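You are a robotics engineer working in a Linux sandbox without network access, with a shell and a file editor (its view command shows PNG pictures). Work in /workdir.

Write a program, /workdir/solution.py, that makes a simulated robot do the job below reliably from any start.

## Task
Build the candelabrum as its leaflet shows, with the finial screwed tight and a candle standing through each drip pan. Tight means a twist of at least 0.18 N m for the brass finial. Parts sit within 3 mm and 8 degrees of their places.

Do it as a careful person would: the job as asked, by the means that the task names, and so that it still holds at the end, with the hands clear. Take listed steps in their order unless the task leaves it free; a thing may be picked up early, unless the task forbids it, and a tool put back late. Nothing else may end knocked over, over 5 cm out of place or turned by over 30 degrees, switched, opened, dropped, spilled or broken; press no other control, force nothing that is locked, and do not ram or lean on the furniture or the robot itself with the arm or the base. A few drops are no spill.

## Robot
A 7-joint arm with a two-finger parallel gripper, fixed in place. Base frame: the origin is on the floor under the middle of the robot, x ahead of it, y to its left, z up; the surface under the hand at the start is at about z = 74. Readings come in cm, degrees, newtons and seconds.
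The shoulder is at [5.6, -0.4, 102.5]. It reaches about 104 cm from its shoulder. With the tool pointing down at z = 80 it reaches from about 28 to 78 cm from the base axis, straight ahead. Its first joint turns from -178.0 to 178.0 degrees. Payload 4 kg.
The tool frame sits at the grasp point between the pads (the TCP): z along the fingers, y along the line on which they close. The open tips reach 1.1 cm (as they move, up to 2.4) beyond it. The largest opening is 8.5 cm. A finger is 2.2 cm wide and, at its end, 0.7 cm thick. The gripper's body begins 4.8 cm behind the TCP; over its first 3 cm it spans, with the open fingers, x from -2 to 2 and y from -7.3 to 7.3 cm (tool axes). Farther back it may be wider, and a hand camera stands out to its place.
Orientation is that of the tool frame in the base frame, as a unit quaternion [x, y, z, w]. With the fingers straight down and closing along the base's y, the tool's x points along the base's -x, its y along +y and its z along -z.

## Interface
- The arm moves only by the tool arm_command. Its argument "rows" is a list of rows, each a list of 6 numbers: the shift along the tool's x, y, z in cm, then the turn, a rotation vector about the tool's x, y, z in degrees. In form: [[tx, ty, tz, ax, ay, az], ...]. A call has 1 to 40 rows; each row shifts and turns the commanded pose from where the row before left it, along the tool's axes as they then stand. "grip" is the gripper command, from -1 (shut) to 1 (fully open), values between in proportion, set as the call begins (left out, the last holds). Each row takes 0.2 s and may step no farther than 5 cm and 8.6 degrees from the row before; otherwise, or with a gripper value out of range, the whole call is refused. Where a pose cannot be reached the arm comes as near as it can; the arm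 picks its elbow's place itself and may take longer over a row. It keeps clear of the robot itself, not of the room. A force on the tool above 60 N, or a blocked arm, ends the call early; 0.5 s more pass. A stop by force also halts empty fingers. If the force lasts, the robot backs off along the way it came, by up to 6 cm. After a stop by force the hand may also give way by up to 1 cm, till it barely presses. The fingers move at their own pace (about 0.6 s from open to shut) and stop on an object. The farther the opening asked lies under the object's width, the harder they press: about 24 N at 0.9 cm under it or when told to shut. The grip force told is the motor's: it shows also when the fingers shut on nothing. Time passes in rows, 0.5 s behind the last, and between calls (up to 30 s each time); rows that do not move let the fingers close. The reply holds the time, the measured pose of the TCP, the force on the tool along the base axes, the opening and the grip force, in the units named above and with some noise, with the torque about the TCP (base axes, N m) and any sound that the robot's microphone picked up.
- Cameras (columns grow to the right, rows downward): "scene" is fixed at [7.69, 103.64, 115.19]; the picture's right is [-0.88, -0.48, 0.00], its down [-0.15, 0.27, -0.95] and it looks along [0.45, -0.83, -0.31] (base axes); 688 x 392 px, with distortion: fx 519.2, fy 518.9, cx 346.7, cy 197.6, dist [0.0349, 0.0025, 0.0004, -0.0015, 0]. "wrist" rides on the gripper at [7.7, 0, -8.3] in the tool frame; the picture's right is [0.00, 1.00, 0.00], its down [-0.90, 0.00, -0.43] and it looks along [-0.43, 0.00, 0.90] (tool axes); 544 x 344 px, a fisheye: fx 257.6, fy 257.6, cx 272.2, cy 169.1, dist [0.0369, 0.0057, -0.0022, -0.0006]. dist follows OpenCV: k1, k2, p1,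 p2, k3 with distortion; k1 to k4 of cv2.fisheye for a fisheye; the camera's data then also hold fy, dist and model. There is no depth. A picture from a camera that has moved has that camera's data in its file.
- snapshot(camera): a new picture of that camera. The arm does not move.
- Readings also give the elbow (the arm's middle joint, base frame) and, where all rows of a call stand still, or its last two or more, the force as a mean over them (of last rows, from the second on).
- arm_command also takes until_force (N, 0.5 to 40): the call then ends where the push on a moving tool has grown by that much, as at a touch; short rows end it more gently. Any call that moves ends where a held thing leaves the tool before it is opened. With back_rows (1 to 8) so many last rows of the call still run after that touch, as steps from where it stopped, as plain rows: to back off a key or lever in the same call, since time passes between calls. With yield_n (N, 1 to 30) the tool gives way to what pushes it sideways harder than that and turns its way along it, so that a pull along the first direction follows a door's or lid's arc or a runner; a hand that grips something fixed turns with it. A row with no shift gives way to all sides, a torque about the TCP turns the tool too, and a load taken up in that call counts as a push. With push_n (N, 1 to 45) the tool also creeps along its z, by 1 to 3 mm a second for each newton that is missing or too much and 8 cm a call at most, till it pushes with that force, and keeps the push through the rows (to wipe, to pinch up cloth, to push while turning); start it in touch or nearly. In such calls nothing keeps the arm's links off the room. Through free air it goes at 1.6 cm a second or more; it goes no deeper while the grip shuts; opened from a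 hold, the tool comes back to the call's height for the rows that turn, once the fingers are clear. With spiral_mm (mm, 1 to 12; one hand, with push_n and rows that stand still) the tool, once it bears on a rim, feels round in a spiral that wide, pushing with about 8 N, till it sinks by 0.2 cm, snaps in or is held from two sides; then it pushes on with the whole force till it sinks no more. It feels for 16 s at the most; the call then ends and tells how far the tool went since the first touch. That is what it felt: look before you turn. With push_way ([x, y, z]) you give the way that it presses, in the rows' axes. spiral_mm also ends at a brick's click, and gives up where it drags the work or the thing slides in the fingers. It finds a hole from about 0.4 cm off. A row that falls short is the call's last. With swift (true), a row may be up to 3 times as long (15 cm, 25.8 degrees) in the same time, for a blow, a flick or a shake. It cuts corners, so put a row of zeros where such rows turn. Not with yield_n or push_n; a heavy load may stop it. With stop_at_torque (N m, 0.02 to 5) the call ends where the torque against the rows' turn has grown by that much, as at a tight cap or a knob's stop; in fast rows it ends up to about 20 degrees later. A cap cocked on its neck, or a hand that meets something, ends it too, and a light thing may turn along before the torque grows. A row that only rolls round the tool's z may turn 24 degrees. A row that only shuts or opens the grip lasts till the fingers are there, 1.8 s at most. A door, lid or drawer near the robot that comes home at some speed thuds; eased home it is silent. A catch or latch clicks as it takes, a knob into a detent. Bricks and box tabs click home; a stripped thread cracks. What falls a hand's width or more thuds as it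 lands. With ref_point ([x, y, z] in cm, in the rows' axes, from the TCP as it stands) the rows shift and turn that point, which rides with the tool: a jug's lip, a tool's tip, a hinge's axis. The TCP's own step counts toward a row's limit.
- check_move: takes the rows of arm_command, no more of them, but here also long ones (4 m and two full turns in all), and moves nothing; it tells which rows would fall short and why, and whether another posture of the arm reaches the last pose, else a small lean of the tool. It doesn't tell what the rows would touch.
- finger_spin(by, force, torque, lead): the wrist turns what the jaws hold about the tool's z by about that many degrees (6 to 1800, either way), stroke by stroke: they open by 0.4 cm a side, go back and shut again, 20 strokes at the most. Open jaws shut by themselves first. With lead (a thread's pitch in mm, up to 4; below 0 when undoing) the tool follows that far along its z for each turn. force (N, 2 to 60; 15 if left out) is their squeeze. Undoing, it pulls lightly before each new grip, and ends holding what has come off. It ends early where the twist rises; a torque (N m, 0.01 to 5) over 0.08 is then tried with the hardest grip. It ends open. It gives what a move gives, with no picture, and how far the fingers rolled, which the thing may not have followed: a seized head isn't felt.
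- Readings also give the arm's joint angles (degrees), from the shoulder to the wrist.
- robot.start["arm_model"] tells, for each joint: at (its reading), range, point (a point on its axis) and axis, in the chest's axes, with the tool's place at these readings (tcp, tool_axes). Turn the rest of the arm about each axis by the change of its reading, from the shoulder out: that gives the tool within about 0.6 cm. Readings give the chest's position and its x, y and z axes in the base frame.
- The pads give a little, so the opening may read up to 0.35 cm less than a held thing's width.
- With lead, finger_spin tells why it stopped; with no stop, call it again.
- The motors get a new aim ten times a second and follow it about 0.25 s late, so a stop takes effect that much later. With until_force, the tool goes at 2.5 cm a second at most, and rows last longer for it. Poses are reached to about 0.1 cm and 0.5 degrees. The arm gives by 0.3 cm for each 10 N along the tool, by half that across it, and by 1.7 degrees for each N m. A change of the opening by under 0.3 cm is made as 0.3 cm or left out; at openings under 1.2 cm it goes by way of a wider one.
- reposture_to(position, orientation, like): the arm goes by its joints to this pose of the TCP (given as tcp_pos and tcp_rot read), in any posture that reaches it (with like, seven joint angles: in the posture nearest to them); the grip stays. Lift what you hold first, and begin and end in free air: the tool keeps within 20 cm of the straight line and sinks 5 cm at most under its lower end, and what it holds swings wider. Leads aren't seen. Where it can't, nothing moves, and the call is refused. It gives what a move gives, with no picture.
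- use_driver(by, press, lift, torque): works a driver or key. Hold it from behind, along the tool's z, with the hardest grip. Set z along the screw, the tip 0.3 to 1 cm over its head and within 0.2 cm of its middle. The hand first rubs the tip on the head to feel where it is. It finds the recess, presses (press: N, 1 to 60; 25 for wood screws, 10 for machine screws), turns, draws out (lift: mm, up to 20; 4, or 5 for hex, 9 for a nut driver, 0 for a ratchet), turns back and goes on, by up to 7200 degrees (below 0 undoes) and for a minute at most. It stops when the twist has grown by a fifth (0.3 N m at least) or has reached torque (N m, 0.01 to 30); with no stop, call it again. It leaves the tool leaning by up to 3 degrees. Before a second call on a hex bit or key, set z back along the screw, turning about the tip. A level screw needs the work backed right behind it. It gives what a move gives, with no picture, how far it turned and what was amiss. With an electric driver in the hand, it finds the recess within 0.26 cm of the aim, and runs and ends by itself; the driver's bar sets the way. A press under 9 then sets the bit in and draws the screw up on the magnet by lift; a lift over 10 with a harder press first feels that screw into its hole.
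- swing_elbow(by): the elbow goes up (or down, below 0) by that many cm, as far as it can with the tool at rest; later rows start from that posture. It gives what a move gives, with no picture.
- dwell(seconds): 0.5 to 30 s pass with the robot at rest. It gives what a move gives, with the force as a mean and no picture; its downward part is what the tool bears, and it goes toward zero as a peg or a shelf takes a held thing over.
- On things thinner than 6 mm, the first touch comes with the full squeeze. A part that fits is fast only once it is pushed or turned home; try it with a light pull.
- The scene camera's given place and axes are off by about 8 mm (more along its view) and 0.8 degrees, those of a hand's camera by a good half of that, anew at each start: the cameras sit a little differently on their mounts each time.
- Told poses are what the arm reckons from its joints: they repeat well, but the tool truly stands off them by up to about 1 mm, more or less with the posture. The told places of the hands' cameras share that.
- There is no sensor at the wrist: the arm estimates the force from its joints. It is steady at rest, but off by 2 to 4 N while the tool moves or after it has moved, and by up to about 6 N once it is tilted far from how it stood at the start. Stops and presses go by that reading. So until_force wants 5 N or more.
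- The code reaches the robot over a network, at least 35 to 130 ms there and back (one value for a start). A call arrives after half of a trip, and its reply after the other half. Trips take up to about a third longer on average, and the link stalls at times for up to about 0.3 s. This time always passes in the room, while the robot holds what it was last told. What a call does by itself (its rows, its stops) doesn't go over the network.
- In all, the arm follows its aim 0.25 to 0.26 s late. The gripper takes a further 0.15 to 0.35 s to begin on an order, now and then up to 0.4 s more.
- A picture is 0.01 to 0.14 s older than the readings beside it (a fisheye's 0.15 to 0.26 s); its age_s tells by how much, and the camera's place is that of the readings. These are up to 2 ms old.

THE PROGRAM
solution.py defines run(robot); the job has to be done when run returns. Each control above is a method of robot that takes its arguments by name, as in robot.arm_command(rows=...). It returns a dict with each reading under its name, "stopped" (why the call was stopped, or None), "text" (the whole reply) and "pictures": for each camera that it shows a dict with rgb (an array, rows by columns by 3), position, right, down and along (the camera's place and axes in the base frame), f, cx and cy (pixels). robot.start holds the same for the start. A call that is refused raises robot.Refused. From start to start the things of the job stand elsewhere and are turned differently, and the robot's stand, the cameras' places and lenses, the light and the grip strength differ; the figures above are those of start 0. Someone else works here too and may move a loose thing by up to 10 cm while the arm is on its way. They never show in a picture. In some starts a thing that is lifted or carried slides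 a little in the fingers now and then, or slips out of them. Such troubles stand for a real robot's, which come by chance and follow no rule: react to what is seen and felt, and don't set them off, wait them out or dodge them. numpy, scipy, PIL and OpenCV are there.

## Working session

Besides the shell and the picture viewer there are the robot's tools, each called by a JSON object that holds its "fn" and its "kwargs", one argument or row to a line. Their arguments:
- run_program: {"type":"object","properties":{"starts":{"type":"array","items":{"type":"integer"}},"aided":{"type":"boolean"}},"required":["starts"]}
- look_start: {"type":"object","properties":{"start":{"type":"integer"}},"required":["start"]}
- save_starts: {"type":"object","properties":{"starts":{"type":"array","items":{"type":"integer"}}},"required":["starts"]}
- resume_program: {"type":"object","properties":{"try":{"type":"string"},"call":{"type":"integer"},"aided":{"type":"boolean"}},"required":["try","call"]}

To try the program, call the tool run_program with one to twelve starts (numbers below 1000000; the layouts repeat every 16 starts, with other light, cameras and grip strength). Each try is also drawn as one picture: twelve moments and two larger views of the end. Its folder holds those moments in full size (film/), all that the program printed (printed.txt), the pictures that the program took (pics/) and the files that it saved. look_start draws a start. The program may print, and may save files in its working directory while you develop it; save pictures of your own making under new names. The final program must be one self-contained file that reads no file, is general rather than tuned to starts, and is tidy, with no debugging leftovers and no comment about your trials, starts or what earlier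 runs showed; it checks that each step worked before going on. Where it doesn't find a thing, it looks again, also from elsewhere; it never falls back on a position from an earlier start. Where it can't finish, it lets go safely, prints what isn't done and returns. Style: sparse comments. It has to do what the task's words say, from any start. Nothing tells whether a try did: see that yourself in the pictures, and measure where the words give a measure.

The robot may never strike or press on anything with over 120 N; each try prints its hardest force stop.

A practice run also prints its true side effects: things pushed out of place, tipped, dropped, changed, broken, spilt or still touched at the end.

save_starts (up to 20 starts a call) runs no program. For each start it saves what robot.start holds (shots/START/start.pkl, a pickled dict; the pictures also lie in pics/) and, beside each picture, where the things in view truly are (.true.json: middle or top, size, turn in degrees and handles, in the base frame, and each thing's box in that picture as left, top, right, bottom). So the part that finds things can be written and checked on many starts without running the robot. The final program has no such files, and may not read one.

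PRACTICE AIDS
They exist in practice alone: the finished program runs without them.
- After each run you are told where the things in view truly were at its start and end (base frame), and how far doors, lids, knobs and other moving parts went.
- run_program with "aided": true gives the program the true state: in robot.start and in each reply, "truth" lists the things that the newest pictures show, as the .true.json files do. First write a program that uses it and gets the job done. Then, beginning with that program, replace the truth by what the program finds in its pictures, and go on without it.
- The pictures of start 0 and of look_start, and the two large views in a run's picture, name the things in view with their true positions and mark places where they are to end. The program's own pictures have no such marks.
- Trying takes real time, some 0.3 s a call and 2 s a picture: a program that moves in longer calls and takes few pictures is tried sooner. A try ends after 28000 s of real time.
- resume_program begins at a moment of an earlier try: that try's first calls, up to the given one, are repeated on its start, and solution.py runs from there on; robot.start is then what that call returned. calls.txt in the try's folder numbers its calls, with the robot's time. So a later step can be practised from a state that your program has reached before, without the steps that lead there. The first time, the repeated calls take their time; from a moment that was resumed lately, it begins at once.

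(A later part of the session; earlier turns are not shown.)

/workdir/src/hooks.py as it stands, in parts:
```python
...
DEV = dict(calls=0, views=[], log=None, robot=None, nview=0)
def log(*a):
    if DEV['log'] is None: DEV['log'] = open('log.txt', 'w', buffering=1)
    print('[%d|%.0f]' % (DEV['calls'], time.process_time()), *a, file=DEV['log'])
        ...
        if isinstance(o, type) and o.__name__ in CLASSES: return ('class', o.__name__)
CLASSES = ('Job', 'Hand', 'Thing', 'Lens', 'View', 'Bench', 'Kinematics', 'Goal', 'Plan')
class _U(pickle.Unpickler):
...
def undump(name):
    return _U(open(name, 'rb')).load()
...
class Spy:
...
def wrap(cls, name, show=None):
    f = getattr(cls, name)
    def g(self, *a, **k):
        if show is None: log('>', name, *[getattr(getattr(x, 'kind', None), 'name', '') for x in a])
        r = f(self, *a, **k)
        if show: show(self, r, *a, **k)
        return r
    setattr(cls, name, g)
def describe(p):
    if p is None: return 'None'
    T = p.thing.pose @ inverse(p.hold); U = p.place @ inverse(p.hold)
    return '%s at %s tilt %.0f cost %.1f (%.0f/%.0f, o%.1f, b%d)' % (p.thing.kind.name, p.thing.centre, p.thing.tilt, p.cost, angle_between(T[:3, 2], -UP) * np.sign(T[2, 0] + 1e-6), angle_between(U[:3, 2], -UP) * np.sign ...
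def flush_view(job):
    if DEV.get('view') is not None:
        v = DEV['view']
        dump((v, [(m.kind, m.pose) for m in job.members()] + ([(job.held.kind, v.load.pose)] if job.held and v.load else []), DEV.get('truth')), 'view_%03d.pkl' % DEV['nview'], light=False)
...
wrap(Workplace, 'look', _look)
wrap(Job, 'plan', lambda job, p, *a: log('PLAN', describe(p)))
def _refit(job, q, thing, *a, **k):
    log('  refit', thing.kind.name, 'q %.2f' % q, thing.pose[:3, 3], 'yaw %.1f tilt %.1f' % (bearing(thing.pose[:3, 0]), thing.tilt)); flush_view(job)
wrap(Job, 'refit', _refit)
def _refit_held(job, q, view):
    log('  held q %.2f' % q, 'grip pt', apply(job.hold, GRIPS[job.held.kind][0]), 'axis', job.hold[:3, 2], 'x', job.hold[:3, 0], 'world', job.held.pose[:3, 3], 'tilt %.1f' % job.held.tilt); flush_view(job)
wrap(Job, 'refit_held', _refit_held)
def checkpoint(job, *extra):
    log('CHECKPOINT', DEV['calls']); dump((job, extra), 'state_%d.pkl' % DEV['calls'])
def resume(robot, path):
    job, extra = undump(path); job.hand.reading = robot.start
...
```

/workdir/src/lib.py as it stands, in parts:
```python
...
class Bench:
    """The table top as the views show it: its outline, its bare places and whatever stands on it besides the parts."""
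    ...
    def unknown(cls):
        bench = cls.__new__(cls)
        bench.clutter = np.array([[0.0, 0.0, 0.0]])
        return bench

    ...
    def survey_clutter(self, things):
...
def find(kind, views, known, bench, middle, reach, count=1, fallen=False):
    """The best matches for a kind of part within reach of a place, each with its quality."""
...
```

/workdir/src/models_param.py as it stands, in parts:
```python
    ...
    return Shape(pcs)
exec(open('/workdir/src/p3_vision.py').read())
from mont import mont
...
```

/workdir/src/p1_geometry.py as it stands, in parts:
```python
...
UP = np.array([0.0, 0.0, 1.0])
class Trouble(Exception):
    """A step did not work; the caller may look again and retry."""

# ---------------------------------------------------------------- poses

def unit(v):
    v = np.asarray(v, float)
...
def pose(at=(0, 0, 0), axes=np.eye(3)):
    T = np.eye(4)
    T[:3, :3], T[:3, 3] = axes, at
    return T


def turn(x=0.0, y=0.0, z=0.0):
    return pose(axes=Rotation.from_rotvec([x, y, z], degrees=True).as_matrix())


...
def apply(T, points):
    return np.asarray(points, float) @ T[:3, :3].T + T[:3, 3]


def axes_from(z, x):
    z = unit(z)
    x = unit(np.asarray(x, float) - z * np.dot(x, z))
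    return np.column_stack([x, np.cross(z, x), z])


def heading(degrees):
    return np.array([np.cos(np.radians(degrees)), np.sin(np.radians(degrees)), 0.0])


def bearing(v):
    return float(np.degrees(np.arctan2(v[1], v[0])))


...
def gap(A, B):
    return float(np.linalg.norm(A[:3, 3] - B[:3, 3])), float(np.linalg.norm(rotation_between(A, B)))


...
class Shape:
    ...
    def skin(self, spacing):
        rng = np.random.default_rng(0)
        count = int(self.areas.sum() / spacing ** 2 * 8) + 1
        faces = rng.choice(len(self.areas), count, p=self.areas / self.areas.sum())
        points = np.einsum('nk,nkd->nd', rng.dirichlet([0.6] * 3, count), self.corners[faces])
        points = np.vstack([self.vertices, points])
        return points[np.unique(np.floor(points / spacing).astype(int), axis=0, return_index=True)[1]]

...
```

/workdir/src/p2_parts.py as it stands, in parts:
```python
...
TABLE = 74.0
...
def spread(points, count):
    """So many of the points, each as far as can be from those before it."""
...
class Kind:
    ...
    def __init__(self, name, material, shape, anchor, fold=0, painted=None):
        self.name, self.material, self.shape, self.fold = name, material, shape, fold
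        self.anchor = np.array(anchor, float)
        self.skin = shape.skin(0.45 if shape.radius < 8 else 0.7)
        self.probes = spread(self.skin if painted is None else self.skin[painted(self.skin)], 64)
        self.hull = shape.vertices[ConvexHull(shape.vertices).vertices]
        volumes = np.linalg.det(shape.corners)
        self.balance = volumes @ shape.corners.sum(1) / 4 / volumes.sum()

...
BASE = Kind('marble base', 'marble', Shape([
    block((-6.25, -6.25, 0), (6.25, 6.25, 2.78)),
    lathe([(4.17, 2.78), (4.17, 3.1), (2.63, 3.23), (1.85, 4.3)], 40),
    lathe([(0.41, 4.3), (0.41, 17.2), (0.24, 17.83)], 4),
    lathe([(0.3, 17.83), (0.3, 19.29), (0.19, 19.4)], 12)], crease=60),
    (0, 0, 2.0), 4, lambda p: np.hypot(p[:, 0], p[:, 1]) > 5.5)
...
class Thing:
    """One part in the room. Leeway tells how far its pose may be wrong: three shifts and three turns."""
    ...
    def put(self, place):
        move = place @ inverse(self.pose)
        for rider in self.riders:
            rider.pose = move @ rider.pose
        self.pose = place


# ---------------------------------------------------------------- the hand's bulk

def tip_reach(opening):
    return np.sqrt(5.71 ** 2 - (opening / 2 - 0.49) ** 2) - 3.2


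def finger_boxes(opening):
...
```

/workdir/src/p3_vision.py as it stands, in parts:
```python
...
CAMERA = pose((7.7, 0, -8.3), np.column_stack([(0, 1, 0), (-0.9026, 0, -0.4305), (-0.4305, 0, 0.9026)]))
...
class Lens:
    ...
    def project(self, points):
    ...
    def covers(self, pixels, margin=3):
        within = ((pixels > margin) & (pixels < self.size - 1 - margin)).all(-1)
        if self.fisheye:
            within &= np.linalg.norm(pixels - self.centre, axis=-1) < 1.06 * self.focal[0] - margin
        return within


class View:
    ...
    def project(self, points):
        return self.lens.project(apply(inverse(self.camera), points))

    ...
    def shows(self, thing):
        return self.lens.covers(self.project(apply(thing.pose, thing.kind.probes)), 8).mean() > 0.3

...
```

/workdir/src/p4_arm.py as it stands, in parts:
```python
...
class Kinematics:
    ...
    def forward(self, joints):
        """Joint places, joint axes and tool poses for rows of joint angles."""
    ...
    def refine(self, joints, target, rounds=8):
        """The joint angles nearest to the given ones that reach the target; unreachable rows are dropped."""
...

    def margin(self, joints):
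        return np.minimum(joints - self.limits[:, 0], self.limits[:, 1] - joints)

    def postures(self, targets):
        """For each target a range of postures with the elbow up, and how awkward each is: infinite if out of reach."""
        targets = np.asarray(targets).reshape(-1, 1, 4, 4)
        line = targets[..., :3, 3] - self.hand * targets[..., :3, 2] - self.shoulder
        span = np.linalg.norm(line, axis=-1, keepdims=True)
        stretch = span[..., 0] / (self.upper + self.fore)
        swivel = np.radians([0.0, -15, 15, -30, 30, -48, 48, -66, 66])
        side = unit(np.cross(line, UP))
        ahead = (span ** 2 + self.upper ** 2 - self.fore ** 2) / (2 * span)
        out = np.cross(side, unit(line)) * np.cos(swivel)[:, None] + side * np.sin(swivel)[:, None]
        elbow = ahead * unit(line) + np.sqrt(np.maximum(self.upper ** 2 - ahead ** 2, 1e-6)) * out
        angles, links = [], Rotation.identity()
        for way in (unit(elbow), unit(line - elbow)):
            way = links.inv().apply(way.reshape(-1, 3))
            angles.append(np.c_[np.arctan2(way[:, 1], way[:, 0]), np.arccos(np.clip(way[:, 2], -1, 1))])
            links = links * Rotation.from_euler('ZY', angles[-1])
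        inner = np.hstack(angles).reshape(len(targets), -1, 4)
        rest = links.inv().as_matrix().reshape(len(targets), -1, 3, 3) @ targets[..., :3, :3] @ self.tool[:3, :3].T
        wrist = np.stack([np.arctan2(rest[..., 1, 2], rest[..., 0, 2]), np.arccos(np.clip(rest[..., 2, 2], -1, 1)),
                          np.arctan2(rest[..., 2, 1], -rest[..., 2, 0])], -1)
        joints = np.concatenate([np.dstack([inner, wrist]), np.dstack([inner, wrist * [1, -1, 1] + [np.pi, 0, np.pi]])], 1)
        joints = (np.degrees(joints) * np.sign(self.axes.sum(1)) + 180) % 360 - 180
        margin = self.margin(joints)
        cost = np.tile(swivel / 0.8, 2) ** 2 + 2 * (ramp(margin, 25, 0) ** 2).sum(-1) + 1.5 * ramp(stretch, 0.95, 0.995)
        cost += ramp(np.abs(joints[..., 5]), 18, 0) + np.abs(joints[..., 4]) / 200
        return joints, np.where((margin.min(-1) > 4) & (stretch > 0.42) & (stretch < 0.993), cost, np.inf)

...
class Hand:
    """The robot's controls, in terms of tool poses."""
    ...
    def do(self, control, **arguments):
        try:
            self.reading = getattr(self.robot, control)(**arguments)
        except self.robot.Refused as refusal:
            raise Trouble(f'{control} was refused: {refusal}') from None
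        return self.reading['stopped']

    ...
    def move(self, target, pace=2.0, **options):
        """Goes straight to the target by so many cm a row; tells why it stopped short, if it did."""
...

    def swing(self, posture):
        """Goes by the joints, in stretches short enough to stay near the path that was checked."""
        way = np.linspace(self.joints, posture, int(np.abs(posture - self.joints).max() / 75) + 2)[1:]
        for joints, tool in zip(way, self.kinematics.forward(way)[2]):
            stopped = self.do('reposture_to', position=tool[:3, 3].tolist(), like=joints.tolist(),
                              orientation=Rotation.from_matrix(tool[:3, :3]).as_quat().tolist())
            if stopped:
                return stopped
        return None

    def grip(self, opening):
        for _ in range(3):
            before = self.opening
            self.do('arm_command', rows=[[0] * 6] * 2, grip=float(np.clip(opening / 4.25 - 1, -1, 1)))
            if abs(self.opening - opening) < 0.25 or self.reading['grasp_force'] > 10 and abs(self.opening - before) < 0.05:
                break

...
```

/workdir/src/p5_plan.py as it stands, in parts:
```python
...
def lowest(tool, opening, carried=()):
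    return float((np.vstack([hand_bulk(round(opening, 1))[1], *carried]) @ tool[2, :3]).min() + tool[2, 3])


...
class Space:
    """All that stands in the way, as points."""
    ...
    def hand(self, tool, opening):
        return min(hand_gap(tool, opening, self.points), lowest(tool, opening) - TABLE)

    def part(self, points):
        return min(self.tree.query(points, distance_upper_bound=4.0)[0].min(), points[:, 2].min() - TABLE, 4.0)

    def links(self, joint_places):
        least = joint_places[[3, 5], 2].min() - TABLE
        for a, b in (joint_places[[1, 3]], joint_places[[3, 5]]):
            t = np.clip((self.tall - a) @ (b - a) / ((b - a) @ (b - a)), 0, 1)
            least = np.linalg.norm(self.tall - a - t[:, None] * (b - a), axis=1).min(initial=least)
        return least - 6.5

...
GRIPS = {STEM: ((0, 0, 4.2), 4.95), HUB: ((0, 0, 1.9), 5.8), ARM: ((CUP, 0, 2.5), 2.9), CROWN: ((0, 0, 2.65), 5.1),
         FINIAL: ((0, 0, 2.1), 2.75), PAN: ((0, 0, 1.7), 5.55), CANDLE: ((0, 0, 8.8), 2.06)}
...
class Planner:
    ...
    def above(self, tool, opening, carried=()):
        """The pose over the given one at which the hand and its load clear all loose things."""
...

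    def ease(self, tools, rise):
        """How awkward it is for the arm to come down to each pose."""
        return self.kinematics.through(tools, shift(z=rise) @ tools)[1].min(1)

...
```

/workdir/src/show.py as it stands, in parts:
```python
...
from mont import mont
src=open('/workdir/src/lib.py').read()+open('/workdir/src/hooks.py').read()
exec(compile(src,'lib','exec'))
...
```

```bash
cd /workdir/src && mkdir -p old && cp p*_*.py hooks.py old/ && python - <<'E'
import re
def sub(f,a,b,n=1):
    s=open(f).read(); assert a in s,(f,a); open(f,'w').write(s.replace(a,b,n))
# --- kinematics: via
sub('p4_arm.py','''    def margin(self, joints):''','''    def bend(self, joints, place):
        """Moves the shoulder and the elbow so that the tool comes near a place; the wrist stays as it is."""
        joints, free = np.array(joints, float), [0, 1, 3]
        for _ in range(12):
            points, axes, tool = (values[0] for values in self.forward([joints]))
            jacobian = np.cross(axes, tool[:3, 3] - points)[free]
            step = jacobian @ np.linalg.solve(jacobian.T @ jacobian + 30 * np.eye(3), place - tool[:3, 3])
            joints[free] = np.clip(joints[free] + np.clip(np.degrees(step), -10, 10), *(self.limits[free] + [12, -8]).T)
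        return joints

    def tool_at(self, joints):
        return self.forward([joints])[2][0]

    def margin(self, joints):''')
sub('p4_arm.py','np.abs(joints[..., 4]) / 200','(joints[..., 4] / 140) ** 2')
s=open('p4_arm.py').read()
a=s.index('    def swing(self, posture):'); b=s.index('    def grip(self')
s=s[:a]+'''    def swing(self, joints):
        tool = self.kinematics.tool_at(joints)
        return self.do('reposture_to', position=tool[:3, 3].tolist(), like=joints.tolist(),
                       orientation=Rotation.from_matrix(tool[:3, :3]).as_quat().tolist())

'''+s[b:]
s=s.replace("raise Trouble(f'{control} was refused: {refusal}') from None","raise Refusal(f'{control} was refused: {refusal}') from None")
open('p4_arm.py','w').write(s)
sub('p1_geometry.py','''

# ---------------------------------------------------------------- poses''','''

class Refusal(Trouble):
    """The robot declined a move and stands where it stood."""


# ---------------------------------------------------------------- poses''')
sub('p2_parts.py',"        self.hull = shape.vertices","        self.landmarks = spread(self.skin, 24)\n        self.hull = shape.vertices")
sub('p3_vision.py',"return self.lens.covers(self.project(apply(thing.pose, thing.kind.probes)), 8).mean() > 0.3","return self.lens.covers(self.project(apply(thing.pose, thing.kind.landmarks)), 8).mean() > 0.15")
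sub('p2_parts.py','''        self.pose = place

''','''        self.pose = place

    def copy(self, place):
        twin = Thing(self.kind, self.pose)
        twin.riders = [Thing(rider.kind, rider.pose) for rider in self.riders]
        twin.put(place)
        return twin

''')
E
cat > p6_job.py <<'E'


# ---------------------------------------------------------------- getting about

class Workplace:
    """What is known of the bench and the things on it, and how to get about and look."""

    def __init__(self, robot):
        self.hand = Hand(robot)
        self.arm = self.hand.kinematics
        self.bench = Bench.unknown()
        self.base = self.held = self.hold = None
        self.things = []
        scene = robot.start['pictures']['scene']
        eye, along = np.array(scene['position']), np.array(scene['along'])
        self.middle = eye + along * (TABLE + 8 - eye[2]) / min(along[2], -0.1)

    def members(self, *without):
        return [member for thing in self.things for member in thing.group if member not in without]

    def planner(self, *without):
        tops = [apply(member.pose, member.kind.hull)[:, 2].max() for member in self.members(*without)]
        return Planner(self.arm, Space(self.bench, self.members(*without)), max([TABLE + 19.4, *tops]) + 2.5)

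    @property
    def load(self):
        return [apply(self.hold, self.held.kind.skin[::2])] if self.held else []

    def look(self):
        view = self.hand.look()
        if self.held:
            self.held.pose = view.tool @ self.hold
            view.load = Thing(self.held.kind, self.held.pose)
        return view

    def go(self, target, pace=2.5, **options):
        stopped = self.hand.move(target, pace, **options)
        if stopped:
            raise Trouble(f'the hand was stopped on its way: {stopped}')

    def route(self, planner, end, lift, stride):
        """Joint angles to pass so that the tool follows an arc over everything, or None if that is not clear."""
        arm, start, opening, load = self.arm, self.hand.joints, self.hand.opening, self.load
        a, b = (arm.tool_at(joints)[:3, 3] - arm.shoulder for joints in (start, end))
        swept = (bearing(b) - bearing(a) + 180) % 360 - 180
        count = int(np.abs(end - start).max() / stride) + 1 + (lift > 0)
        way = [start]
        for t in np.arange(1, count) / count:
            out, up = (1 - t) * np.array([np.hypot(*a[:2]), a[2]]) + t * np.array([np.hypot(*b[:2]), b[2]])
            place = arm.shoulder + heading(bearing(a) + t * swept) * out + UP * (up + lift)
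            joints = start + t * (end - start)
            for _ in range(3):
                joints = arm.bend(joints, place)
                place = place + UP * max(planner.ceiling + lift - lowest(arm.tool_at(joints), opening, load), 0)
            way.append(joints)
        way.append(end)
        return way[1:] if all(planner.clear(*leg, opening, load) for leg in zip(way, way[1:])) else None

    def travel(self, stations):
        """Rises over everything and goes to the first station, in a posture that suits the others too."""
        planner = self.planner()
        high = planner.above(self.hand.tool, self.hand.opening, self.load)
        if gap(high, self.hand.tool)[0] > 0.5:
            self.go(high)
        posture = planner.posture(stations, self.hand.joints)
        ends = self.arm.refine([posture], stations[0]) if posture is not None else []
        if not len(ends):
            raise Refusal('a pose is out of reach')
        for lift, stride in ((0, 80), (2, 50), (6, 35), (12, 25), (20, 18)):
            way = self.route(planner, ends[0], lift, stride)
            try:
                stopped = next(filter(None, map(self.hand.swing, way or [])), None)
            except Refusal:
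                continue
            if stopped:
                raise Trouble(f'the arm was stopped on its way: {stopped}')
            if way:
                return
        raise Refusal('there is no clear way to a pose')

    def lookout(self, turned, out, height, pitch):
        way = heading(bearing(self.middle - self.arm.shoulder) + turned)
        axes = axes_from(way * np.sin(np.radians(pitch)) - UP * np.cos(np.radians(pitch)), way)
        return pose(self.arm.shoulder * [1, 1, 0] + way * out + UP * (TABLE + height), axes)

    def view_from(self, tools):
        views = []
        for tool in tools:
            try:
                self.travel([tool])
            except Refusal:
                continue
            views.append(self.look())
        return views

    def views_of(self, point, sides=(-70, 0, 70)):
        """Close views of a place from several sides."""
        planner, tools = self.planner(), []
        opening, load = self.hand.opening, self.load
        way = bearing(point - self.arm.shoulder)
        for side in sides:
            options = []
            for pitch, swing, extra in itertools.product((0, 12, 24, 36, 48, 60), (0, -15, 15, -30, 30), (0, 8)):
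                aside = heading(way + side * 0.5 + swing)
                frame = pose(axes=axes_from(aside * np.sin(np.radians(pitch)) - UP * np.cos(np.radians(pitch)), aside)) @ turn(z=-side * 0.5)
                ray = frame[:3, :3] @ CAMERA[:3, :3] @ (0, -0.1, 1)
                rise = planner.ceiling + 0.5 + extra - lowest(frame, opening, load) + apply(frame, CAMERA[:3, 3])[2] - point[2]
                tool = pose(point + ray * rise / ray[2] - apply(frame, CAMERA[:3, 3])) @ frame
                options.append((abs(swing) / 15 + abs(pitch - 12 - abs(side) / 3) / 20 + extra / 5, tool))
            costs = self.arm.postures([tool for _, tool in options])[1].min(1) + [cost for cost, _ in options]
            ranked = (options[k][1] for k in np.argsort(costs) if np.isfinite(costs[k]))
            tools += itertools.islice((tool for tool in ranked if planner.space.hand(tool, opening) > 2.5), 1)
        return self.view_from(sorted(tools, key=lambda tool: gap(tool, tools[0])[1],
                                     reverse=bool(tools) and gap(tools[-1], self.hand.tool)[1] < gap(tools[0], self.hand.tool)[1]))

    def sweep(self, offset=0):
        inner = [self.lookout(turned + offset, 40, 32, 15) for turned in (-52, -26, 0, 26, 52)]
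        outer = [self.lookout(turned + offset, 62, 33, 35) for turned in (42, 21, 0, -21, -42)]
        order = 1 if np.cross(self.middle - self.arm.shoulder, self.hand.tool[:3, 3] - self.arm.shoulder)[2] < 0 else -1
        return self.view_from(inner[::order] + outer[::order])
E
python - <<'E'
def sub(f,a,b,n=1):
    s=open(f).read(); assert a in s,(f,a); open(f,'w').write(s.replace(a,b,n))
sub('p5_plan.py','''    def ease(self, tools, rise):''','''    def clear(self, start, end, opening, carried):
        """Whether the arm can go straight by its joints from one posture to another."""
        places, _, tools = self.kinematics.forward(np.linspace(start, end, int(np.abs(end - start).max() / 4) + 2))
        floor = min(self.ceiling, lowest(tools[0], opening, carried)) - 2.5
        for joint_places, tool in zip(places[1:], tools[1:]):
            room = min([self.space.hand(tool, opening), *(self.space.part(apply(tool, part)) for part in carried)])
            if room < 1.5 or lowest(tool, opening, carried) < floor or self.space.links(joint_places) < 0:
                return False
        return np.linalg.norm((tools[:, :3, 3] - self.kinematics.shoulder)[:, :2], axis=1).min() > 20

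    def ease(self, tools, rise):''')
s=open('hooks.py').read()
a=s.index("wrap(Job, 'plan'"); b=s.index('def checkpoint')
s=s[:a]+'''def _refit(job, q, thing, *a, **k):
    log('  refit', thing.kind.name, 'q %.2f' % q, thing.pose[:3, 3], 'yaw %.1f tilt %.1f' % (bearing(thing.pose[:3, 0]), thing.tilt)); flush_view(job)
def _refit_held(job, q, view):
    log('  held q %.2f' % q, 'grip pt', apply(job.hold, GRIPS[job.held.kind][0]), 'axis', job.hold[:3, 2], 'x', job.hold[:3, 0], 'world', job.held.pose[:3, 3], 'tilt %.1f' % job.held.tilt); flush_view(job)
if 'Job' in globals():
    wrap(Job, 'plan', lambda job, p, *a: log('PLAN', describe(p)))
    wrap(Job, 'refit', _refit)
    wrap(Job, 'refit_held', _refit_held)
'''+s[b:]
s=s.replace("CLASSES = ('Job',","CLASSES = ('Job', 'Workplace',")
open('hooks.py','w').write(s)
E
cat > x2.py <<'E'
def run(robot):
    robot = DEV['robot'] = Spy(robot)
    try:
        self = Workplace(robot)
        views = self.sweep()
        self.hand.wood = np.median([view.wood for view in views], axis=0)
        for view in views: view.wood = self.hand.wood
        self.bench = Bench(views, self.middle)
        self.base = find(BASE, views, [], self.bench, self.middle, 50)[0]
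        self.things = [self.base]
        self.bench.survey_clutter(self.things)
        log('base views'); self.views_of(self.base.centre + 4 * UP)
        truth = {}
        for n in range(1, DEV['nview'] + 1):
            for t in undump('view_%03d.pkl' % n)[2]:
                if 'candle arm' in t['name']: truth[tuple(np.round(t['centre']))] = t
        for c in sorted(truth, key=lambda c: bearing(np.array(c) - self.arm.shoulder))[:4]:
            log('arm views', c); self.views_of(np.array(c))
    except Exception:
        log(traceback.format_exc()); print(traceback.format_exc()[-600:])
E
../build.sh ../solution.py hooks.py x2.py && python -c "
exec(open('../solution.py').read())" && echo ok; free -m; df -h /workdir | tail -1
```

```text
ok
               total        used        free      shared  buff/cache   available
Mem:            3987         337        3582          13         285        3650
Swap:              0           0           0
/dev/vda        252G  1.7G   80G   3% /
```

{"fn": "run_program", "kwargs": {
  "starts": [0,1,2,3,4,5,6,7],
  "aided": true
}}

```text
start 0: the program ran to its end; ended at 143 s after 87 calls; force stops 0; side effects: none; picture: runs/008_start0/film.png
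truly, at the start (base frame, cm): marble base middle [55.5, 16.6, 83.7], turned -90.0 degrees; blue glass stem middle [63.1, -18.8, 77.3], turned 125.0 degrees; brass arm hub middle [62.3, 2.8, 75.6], turned -15.0 degrees; blue glass crown middle [38.8, -17.3, 76.0], turned -26.0 degrees; brass candle arm middle [53.8, 30.6, 75.1], turned 133.0 degrees; glass drip pan middle [51.6, 0.1, 75.0], turned 146.0 degrees; short yellow candle middle [45.2, 40.7, 80.7], turned -80.0 degrees; brass candle arm middle [37.0, 51.6, 77.0], turned 159.0 degrees; glass drip pan middle [39.9, 19.1, 75.0], turned 4.0 degrees; short yellow candle middle [51.1, 41.8, 80.7], turned -80.0 degrees; brass candle arm middle [65.3, 57.5, 77.0], turned 53.0 degrees; glass drip pan middle [42.7, 10.0, 75.0], turned 31.0 degrees; short yellow candle middle [57.0, 42.8, 80.7], turned -80.0 degrees; brass candle arm middle [71.6, 39.0, 76.7], turned 104.0 degrees; glass drip pan middle [73.1, -16.1, 75.0], turned 117.0 degrees; short yellow candle middle [62.9, 43.9, 80.7], turned -80.0 degrees
truly, at the end (base frame, cm): marble base middle [55.5, 16.6, 83.7], turned -90.0 degrees; blue glass stem middle [63.1, -18.8, 77.3], turned 125.0 degrees; brass arm hub middle [62.3, 2.8, 75.6], turned -15.0 degrees; blue glass crown middle [38.8, -17.3, 76.0], turned -26.0 degrees; brass candle arm middle [53.8, 30.6, 75.1], turned 133.0 degrees; glass drip pan middle [51.6, 0.1, 75.0], turned 146.0 degrees; short yellow candle middle [45.2, 40.7, 80.7], turned -80.0 degrees; brass candle arm middle [37.0, 51.6, 77.0], turned 159.0 degrees; glass drip pan middle [39.9, 19.1, 75.0], turned 4.0 degrees; short yellow candle middle [51.1, 41.8, 80.7], turned -80.0 degrees; brass candle arm middle [65.3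, 57.5, 77.0], turned 53.0 degrees; glass drip pan middle [42.7, 10.0, 75.0], turned 31.0 degrees; short yellow candle middle [57.0, 42.8, 80.7], turned -80.0 degrees; brass candle arm middle [71.6, 39.0, 76.7], turned 104.0 degrees; glass drip pan middle [73.1, -16.1, 75.0], turned 117.0 degrees; short yellow candle middle [62.9, 43.9, 80.7], turned -80.0 degrees

start 1: the program ran to its end; ended at 156 s after 89 calls; force stops 0; side effects: none; picture: runs/008_start1/film.png
truly, at the start (base frame, cm): marble base middle [62.9, 4.6, 83.7], turned 174.0 degrees; blue glass stem middle [69.4, -8.5, 77.3], turned 25.0 degrees; brass arm hub middle [60.8, -9.4, 75.6], turned 89.0 degrees; blue glass crown middle [45.3, 14.2, 76.0], turned -169.0 degrees; brass candle arm middle [57.3, 18.1, 75.1], turned -13.0 degrees; glass drip pan middle [31.3, -28.0, 75.0], turned -106.0 degrees; short yellow candle middle [53.7, 30.8, 80.7], turned -92.0 degrees; brass candle arm middle [54.0, 41.2, 77.3], turned -6.0 degrees; glass drip pan middle [63.9, -26.9, 75.0], turned -8.0 degrees; short yellow candle middle [59.7, 30.6, 80.7], turned -92.0 degrees; brass candle arm middle [46.0, 30.0, 76.7], turned -118.0 degrees; glass drip pan middle [49.2, -25.5, 75.0], turned 127.0 degrees; short yellow candle middle [65.7, 30.4, 80.7], turned -92.0 degrees; brass candle arm middle [85.5, 43.6, 75.1], turned -124.0 degrees; glass drip pan middle [62.8, -18.5, 75.0], turned 171.0 degrees; short yellow candle middle [71.7, 30.2, 80.7], turned -92.0 degrees
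truly, at the end (base frame, cm): marble base middle [62.9, 4.6, 83.7], turned 174.0 degrees; blue glass stem middle [69.4, -8.5, 77.3], turned 25.0 degrees; brass arm hub middle [60.8, -9.4, 75.6], turned 89.0 degrees; blue glass crown middle [45.3, 14.2, 76.0], turned -169.0 degrees; brass candle arm middle [57.3, 18.1, 75.1], turned -13.0 degrees; glass drip pan middle [31.3, -28.0, 75.0], turned -106.0 degrees; short yellow candle middle [53.7, 30.8, 80.7], turned -92.0 degrees; brass candle arm middle [54.0, 41.2, 77.3], turned -6.0 degrees; glass drip pan middle [63.9, -26.9, 75.0], turned -8.0 degrees; short yellow candle middle [59.7, 30.6, 80.7], turned -92.0 degrees; brass candle arm middle [46.0, 30.0, 76.7], turned -118.0 degrees; glass drip pan middle [49.2, -25.5, 75.0], turned 127.0 degrees; short yellow candle middle [65.7, 30.4, 80.7], turned -92.0 degrees; brass candle arm middle [85.5, 43.6, 75.1], turned -124.0 degrees; glass drip pan middle [62.8, -18.5, 75.0], turned 171.0 degrees; short yellow candle middle [71.7, 30.2, 80.7], turned -92.0 degrees

start 2: the program ran to its end; ended at 151 s after 87 calls; force stops 0; side effects: none; picture: runs/008_start2/film.png
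truly, at the start (base frame, cm): marble base middle [64.5, 1.8, 83.7], turned -175.0 degrees; blue glass stem middle [51.1, 5.6, 77.3], turned 33.0 degrees; brass arm hub middle [38.3, -13.9, 75.6], turned -10.0 degrees; blue glass crown middle [48.9, -18.8, 76.0], turned 79.0 degrees; brass candle arm middle [27.4, 35.9, 75.4], turned 169.0 degrees; glass drip pan middle [63.0, -14.7, 75.0], turned -92.0 degrees; short yellow candle middle [36.3, 25.3, 80.7], turned -79.0 degrees; brass candle arm middle [41.1, 31.3, 77.5], turned 8.0 degrees; glass drip pan middle [40.9, 5.0, 75.0], turned 32.0 degrees; short yellow candle middle [42.2, 26.4, 80.7], turned -79.0 degrees; brass candle arm middle [48.7, 47.9, 76.7], turned 5.0 degrees; glass drip pan middle [70.2, -31.1, 75.0], turned 90.0 degrees; short yellow candle middle [48.1, 27.5, 80.7], turned -79.0 degrees; brass candle arm middle [74.1, 36.7, 76.7], turned 66.0 degrees; glass drip pan middle [32.1, -23.9, 75.0], turned 25.0 degrees; short yellow candle middle [54.0, 28.5, 80.7], turned -79.0 degrees
truly, at the end (base frame, cm): marble base middle [64.5, 1.8, 83.7], turned -175.0 degrees; blue glass stem middle [51.1, 5.6, 77.3], turned 33.0 degrees; brass arm hub middle [38.3, -13.9, 75.6], turned -10.0 degrees; blue glass crown middle [48.9, -18.8, 76.0], turned 79.0 degrees; brass candle arm middle [27.4, 35.9, 75.4], turned 169.0 degrees; glass drip pan middle [63.0, -14.7, 75.0], turned -92.0 degrees; short yellow candle middle [36.3, 25.3, 80.7], turned -79.0 degrees; brass candle arm middle [41.1, 31.3, 77.5], turned 8.0 degrees; glass drip pan middle [40.9, 5.0, 75.0], turned 32.0 degrees; short yellow candle middle [42.2, 26.4, 80.7], turned -79.0 degrees; brass candle arm middle [48.7, 47.9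, 76.7], turned 5.0 degrees; glass drip pan middle [70.2, -31.1, 75.0], turned 90.0 degrees; short yellow candle middle [48.1, 27.5, 80.7], turned -79.0 degrees; brass candle arm middle [74.1, 36.7, 76.7], turned 66.0 degrees; glass drip pan middle [32.1, -23.9, 75.0], turned 25.0 degrees; short yellow candle middle [54.0, 28.5, 80.7], turned -79.0 degrees

start 3: the program ran to its end; ended at 144 s after 92 calls; force stops 0; side effects: none; picture: runs/008_start3/film.png
truly, at the start (base frame, cm): marble base middle [63.9, 23.3, 83.7], turned -2.0 degrees; blue glass stem middle [49.9, 23.1, 77.3], turned -128.0 degrees; brass arm hub middle [64.3, 5.8, 75.6], turned -119.0 degrees; blue glass crown middle [53.3, -6.4, 76.0], turned -12.0 degrees; brass candle arm middle [37.2, 60.2, 77.0], turned 122.0 degrees; glass drip pan middle [50.6, 12.7, 75.0], turned 33.0 degrees; short yellow candle middle [36.1, 43.6, 80.7], turned -113.0 degrees; brass candle arm middle [40.7, 47.9, 77.5], turned 154.0 degrees; glass drip pan middle [55.2, -15.9, 75.0], turned -151.0 degrees; short yellow candle middle [41.6, 41.3, 80.7], turned -113.0 degrees; brass candle arm middle [79.4, 46.2, 75.1], turned -128.0 degrees; glass drip pan middle [66.8, -18.8, 75.0], turned 49.0 degrees; short yellow candle middle [47.1, 39.0, 80.7], turned -113.0 degrees; brass candle arm middle [56.4, 45.8, 77.5], turned -95.0 degrees; glass drip pan middle [41.6, 3.0, 75.0], turned 63.0 degrees; short yellow candle middle [52.7, 36.7, 80.7], turned -113.0 degrees
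truly, at the end (base frame, cm): marble base middle [63.9, 23.3, 83.7], turned -2.0 degrees; blue glass stem middle [49.9, 23.1, 77.3], turned -128.0 degrees; brass arm hub middle [64.3, 5.8, 75.6], turned -119.0 degrees; blue glass crown middle [53.3, -6.4, 76.0], turned -12.0 degrees; brass candle arm middle [37.2, 60.2, 77.0], turned 122.0 degrees; glass drip pan middle [50.6, 12.7, 75.0], turned 33.0 degrees; short yellow candle middle [36.1, 43.6, 80.7], turned -113.0 degrees; brass candle arm middle [40.7, 47.9, 77.5], turned 154.0 degrees; glass drip pan middle [55.2, -15.9, 75.0], turned -151.0 degrees; short yellow candle middle [41.6, 41.3, 80.7], turned -113.0 degrees; brass candle arm middle [79.4, 46.2, 75.1], turned -128.0 degrees; glass drip pan middle [66.8, -18.8, 75.0], turned 49.0 degrees; short yellow candle middle [47.1, 39.0, 80.7], turned -113.0 degrees; brass candle arm middle [56.4, 45.8, 77.5], turned -95.0 degrees; glass drip pan middle [41.6, 3.0, 75.0], turned 63.0 degrees; short yellow candle middle [52.7, 36.7, 80.7], turned -113.0 degrees

start 4: the program ran to its end; ended at 152 s after 94 calls; force stops 0; side effects: none; picture: runs/008_start4/film.png
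truly, at the start (base frame, cm): marble base middle [41.7, 16.9, 83.7], turned -73.0 degrees; blue glass stem middle [64.7, -12.8, 77.3], turned 66.0 degrees; brass arm hub middle [53.8, -28.9, 75.6], turned 5.0 degrees; blue glass crown middle [62.4, 13.3, 76.0], turned -24.0 degrees; brass candle arm middle [36.8, 50.2, 76.6], turned -162.0 degrees; glass drip pan middle [28.0, -2.7, 75.0], turned -23.0 degrees; short yellow candle middle [39.4, 30.2, 80.7], turned -79.0 degrees; brass candle arm middle [57.9, 18.1, 75.1], turned 19.0 degrees; glass drip pan middle [57.1, 1.5, 75.0], turned 71.0 degrees; short yellow candle middle [45.3, 31.4, 80.7], turned -79.0 degrees; brass candle arm middle [31.8, 37.0, 75.4], turned -172.0 degrees; glass drip pan middle [50.5, -8.8, 75.0], turned 143.0 degrees; short yellow candle middle [51.2, 32.6, 80.7], turned -79.0 degrees; brass candle arm middle [53.4, 41.4, 77.5], turned -155.0 degrees; glass drip pan middle [63.9, -28.4, 75.0], turned -106.0 degrees; short yellow candle middle [57.1, 33.8, 80.7], turned -79.0 degrees
truly, at the end (base frame, cm): marble base middle [41.7, 16.9, 83.7], turned -73.0 degrees; blue glass stem middle [64.7, -12.8, 77.3], turned 66.0 degrees; brass arm hub middle [53.8, -28.9, 75.6], turned 5.0 degrees; blue glass crown middle [62.4, 13.3, 76.0], turned -24.0 degrees; brass candle arm middle [36.8, 50.2, 76.6], turned -162.0 degrees; glass drip pan middle [28.0, -2.7, 75.0], turned -23.0 degrees; short yellow candle middle [39.4, 30.2, 80.7], turned -79.0 degrees; brass candle arm middle [57.9, 18.1, 75.1], turned 19.0 degrees; glass drip pan middle [57.1, 1.5, 75.0], turned 71.0 degrees; short yellow candle middle [45.3, 31.4, 80.7], turned -79.0 degrees; brass candle arm middle [31.8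, 37.0, 75.4], turned -172.0 degrees; glass drip pan middle [50.5, -8.8, 75.0], turned 143.0 degrees; short yellow candle middle [51.2, 32.6, 80.7], turned -79.0 degrees; brass candle arm middle [53.4, 41.4, 77.5], turned -155.0 degrees; glass drip pan middle [63.9, -28.4, 75.0], turned -106.0 degrees; short yellow candle middle [57.1, 33.8, 80.7], turned -79.0 degrees

start 5: the program ran to its end; ended at 155 s after 90 calls; force stops 0; side effects: none; picture: runs/008_start5/film.png
truly, at the start (base frame, cm): marble base middle [65.4, -23.6, 83.7], turned 168.0 degrees; blue glass stem middle [34.7, -35.7, 77.3], turned 56.0 degrees; brass arm hub middle [28.4, -62.3, 75.6], turned -71.0 degrees; blue glass crown middle [49.6, -50.8, 76.0], turned 36.0 degrees; brass candle arm middle [43.6, 11.8, 75.1], turned -68.0 degrees; glass drip pan middle [69.9, -61.4, 75.0], turned 19.0 degrees; short yellow candle middle [49.8, -5.3, 80.7], turned -99.0 degrees; brass candle arm middle [53.4, -15.0, 75.1], turned 100.0 degrees; glass drip pan middle [53.7, -60.7, 75.0], turned 49.0 degrees; short yellow candle middle [55.7, -6.3, 80.7], turned -99.0 degrees; brass candle arm middle [39.9, -5.8, 75.1], turned -56.0 degrees; glass drip pan middle [57.8, -38.8, 75.0], turned -113.0 degrees; short yellow candle middle [61.6, -7.3, 80.7], turned -99.0 degrees; brass candle arm middle [69.4, -0.6, 77.5], turned 53.0 degrees; glass drip pan middle [68.3, -37.3, 75.0], turned -44.0 degrees; short yellow candle middle [67.6, -8.2, 80.7], turned -99.0 degrees
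truly, at the end (base frame, cm): marble base middle [65.4, -23.6, 83.7], turned 168.0 degrees; blue glass stem middle [34.7, -35.7, 77.3], turned 56.0 degrees; brass arm hub middle [28.4, -62.3, 75.6], turned -71.0 degrees; blue glass crown middle [49.6, -50.8, 76.0], turned 36.0 degrees; brass candle arm middle [43.6, 11.8, 75.1], turned -68.0 degrees; glass drip pan middle [69.9, -61.4, 75.0], turned 19.0 degrees; short yellow candle middle [49.8, -5.3, 80.7], turned -99.0 degrees; brass candle arm middle [53.4, -15.0, 75.1], turned 100.0 degrees; glass drip pan middle [53.7, -60.7, 75.0], turned 49.0 degrees; short yellow candle middle [55.7, -6.3, 80.7], turned -99.0 degrees; brass candle arm middle [39.9, -5.8, 75.1], turned -56.0 degrees; glass drip pan middle [57.8, -38.8, 75.0], turned -113.0 degrees; short yellow candle middle [61.6, -7.3, 80.7], turned -99.0 degrees; brass candle arm middle [69.4, -0.6, 77.5], turned 53.0 degrees; glass drip pan middle [68.3, -37.3, 75.0], turned -44.0 degrees; short yellow candle middle [67.6, -8.2, 80.7], turned -99.0 degrees

start 6: the program ran to its end; ended at 149 s after 89 calls; force stops 0; side effects: none; picture: runs/008_start6/film.png
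truly, at the start (base frame, cm): marble base middle [15.2, -50.1, 83.7], turned -91.0 degrees; blue glass stem middle [-1.4, -37.0, 77.3], turned -169.0 degrees; brass arm hub middle [15.2, -38.4, 75.6], turned 166.0 degrees; blue glass crown middle [3.1, -46.2, 76.0], turned -8.0 degrees; brass candle arm middle [25.4, -40.9, 75.1], turned -56.0 degrees; glass drip pan middle [0.8, -55.2, 75.0], turned -62.0 degrees; short yellow candle middle [43.4, -37.2, 80.7], turned -178.0 degrees; brass candle arm middle [31.0, -57.9, 75.1], turned -28.0 degrees; glass drip pan middle [-14.3, -32.9, 75.0], turned 7.0 degrees; short yellow candle middle [43.7, -43.2, 80.7], turned -178.0 degrees; brass candle arm middle [54.1, -40.9, 77.5], turned 146.0 degrees; glass drip pan middle [-14.7, -48.9, 75.0], turned 111.0 degrees; short yellow candle middle [43.9, -49.2, 80.7], turned -178.0 degrees; brass candle arm middle [53.3, -58.1, 77.3], turned 58.0 degrees; glass drip pan middle [-16.1, -65.0, 75.0], turned 39.0 degrees; short yellow candle middle [44.1, -55.2, 80.7], turned -178.0 degrees
truly, at the end (base frame, cm): marble base middle [15.2, -50.1, 83.7], turned -91.0 degrees; blue glass stem middle [-1.4, -37.0, 77.3], turned -169.0 degrees; brass arm hub middle [15.2, -38.4, 75.6], turned 166.0 degrees; blue glass crown middle [3.1, -46.2, 76.0], turned -8.0 degrees; brass candle arm middle [25.4, -40.9, 75.1], turned -56.0 degrees; glass drip pan middle [0.8, -55.2, 75.0], turned -62.0 degrees; short yellow candle middle [43.4, -37.2, 80.7], turned -178.0 degrees; brass candle arm middle [31.0, -57.9, 75.1], turned -28.0 degrees; glass drip pan middle [-14.3, -32.9, 75.0], turned 7.0 degrees; short yellow candle middle [43.7, -43.2, 80.7], turned -178.0 degrees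; brass candle arm middle [54.1, -40.9, 77.5], turned 146.0 degrees; glass drip pan middle [-14.7, -48.9, 75.0], turned 111.0 degrees; short yellow candle middle [43.9, -49.2, 80.7], turned -178.0 degrees; brass candle arm middle [53.3, -58.1, 77.3], turned 58.0 degrees; glass drip pan middle [-16.1, -65.0, 75.0], turned 39.0 degrees; short yellow candle middle [44.1, -55.2, 80.7], turned -178.0 degrees

start 7: the program ran to its end; ended at 139 s after 98 calls; force stops 0; side effects: none; picture: runs/008_start7/film.png
truly, at the start (base frame, cm): marble base middle [49.0, 42.5, 83.7], turned -135.0 degrees; blue glass stem middle [56.8, 27.8, 77.3], turned -132.0 degrees; brass arm hub middle [59.8, 9.8, 75.6], turned -14.0 degrees; blue glass crown middle [62.8, 38.0, 76.0], turned -46.0 degrees; brass candle arm middle [4.9, 58.9, 76.7], turned -63.0 degrees; glass drip pan middle [84.6, 27.3, 75.0], turned -175.0 degrees; short yellow candle middle [22.5, 54.4, 80.7], turned -31.0 degrees; brass candle arm middle [15.4, 65.7, 78.5], turned -31.0 degrees; glass drip pan middle [69.3, 32.1, 75.0], turned 34.0 degrees; short yellow candle middle [25.6, 59.5, 80.7], turned -31.0 degrees; brass candle arm middle [38.8, 52.1, 75.1], turned 108.0 degrees; glass drip pan middle [83.7, 48.9, 75.0], turned 169.0 degrees; short yellow candle middle [28.7, 64.7, 80.7], turned -31.0 degrees; brass candle arm middle [28.5, 41.2, 75.1], turned -6.0 degrees; glass drip pan middle [57.8, 52.1, 75.0], turned 160.0 degrees; short yellow candle middle [31.8, 69.8, 80.7], turned -31.0 degrees
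truly, at the end (base frame, cm): marble base middle [49.0, 42.5, 83.7], turned -135.0 degrees; blue glass stem middle [56.8, 27.8, 77.3], turned -132.0 degrees; brass arm hub middle [59.8, 9.8, 75.6], turned -14.0 degrees; blue glass crown middle [62.8, 38.0, 76.0], turned -46.0 degrees; brass candle arm middle [4.9, 58.9, 76.7], turned -63.0 degrees; glass drip pan middle [84.6, 27.3, 75.0], turned -175.0 degrees; short yellow candle middle [22.5, 54.4, 80.7], turned -31.0 degrees; brass candle arm middle [15.4, 65.7, 78.5], turned -31.0 degrees; glass drip pan middle [69.3, 32.1, 75.0], turned 34.0 degrees; short yellow candle middle [25.6, 59.5, 80.7], turned -31.0 degrees; brass candle arm middle [38.8, 52.1, 75.1], turned 108.0 degrees; glass drip pan middle [83.7, 48.9, 75.0], turned 169.0 degrees; short yellow candle middle [28.7, 64.7, 80.7], turned -31.0 degrees; brass candle arm middle [28.5, 41.2, 75.1], turned -6.0 degrees; glass drip pan middle [57.8, 52.1, 75.0], turned 160.0 degrees; short yellow candle middle [31.8, 69.8, 80.7], turned -31.0 degrees
```

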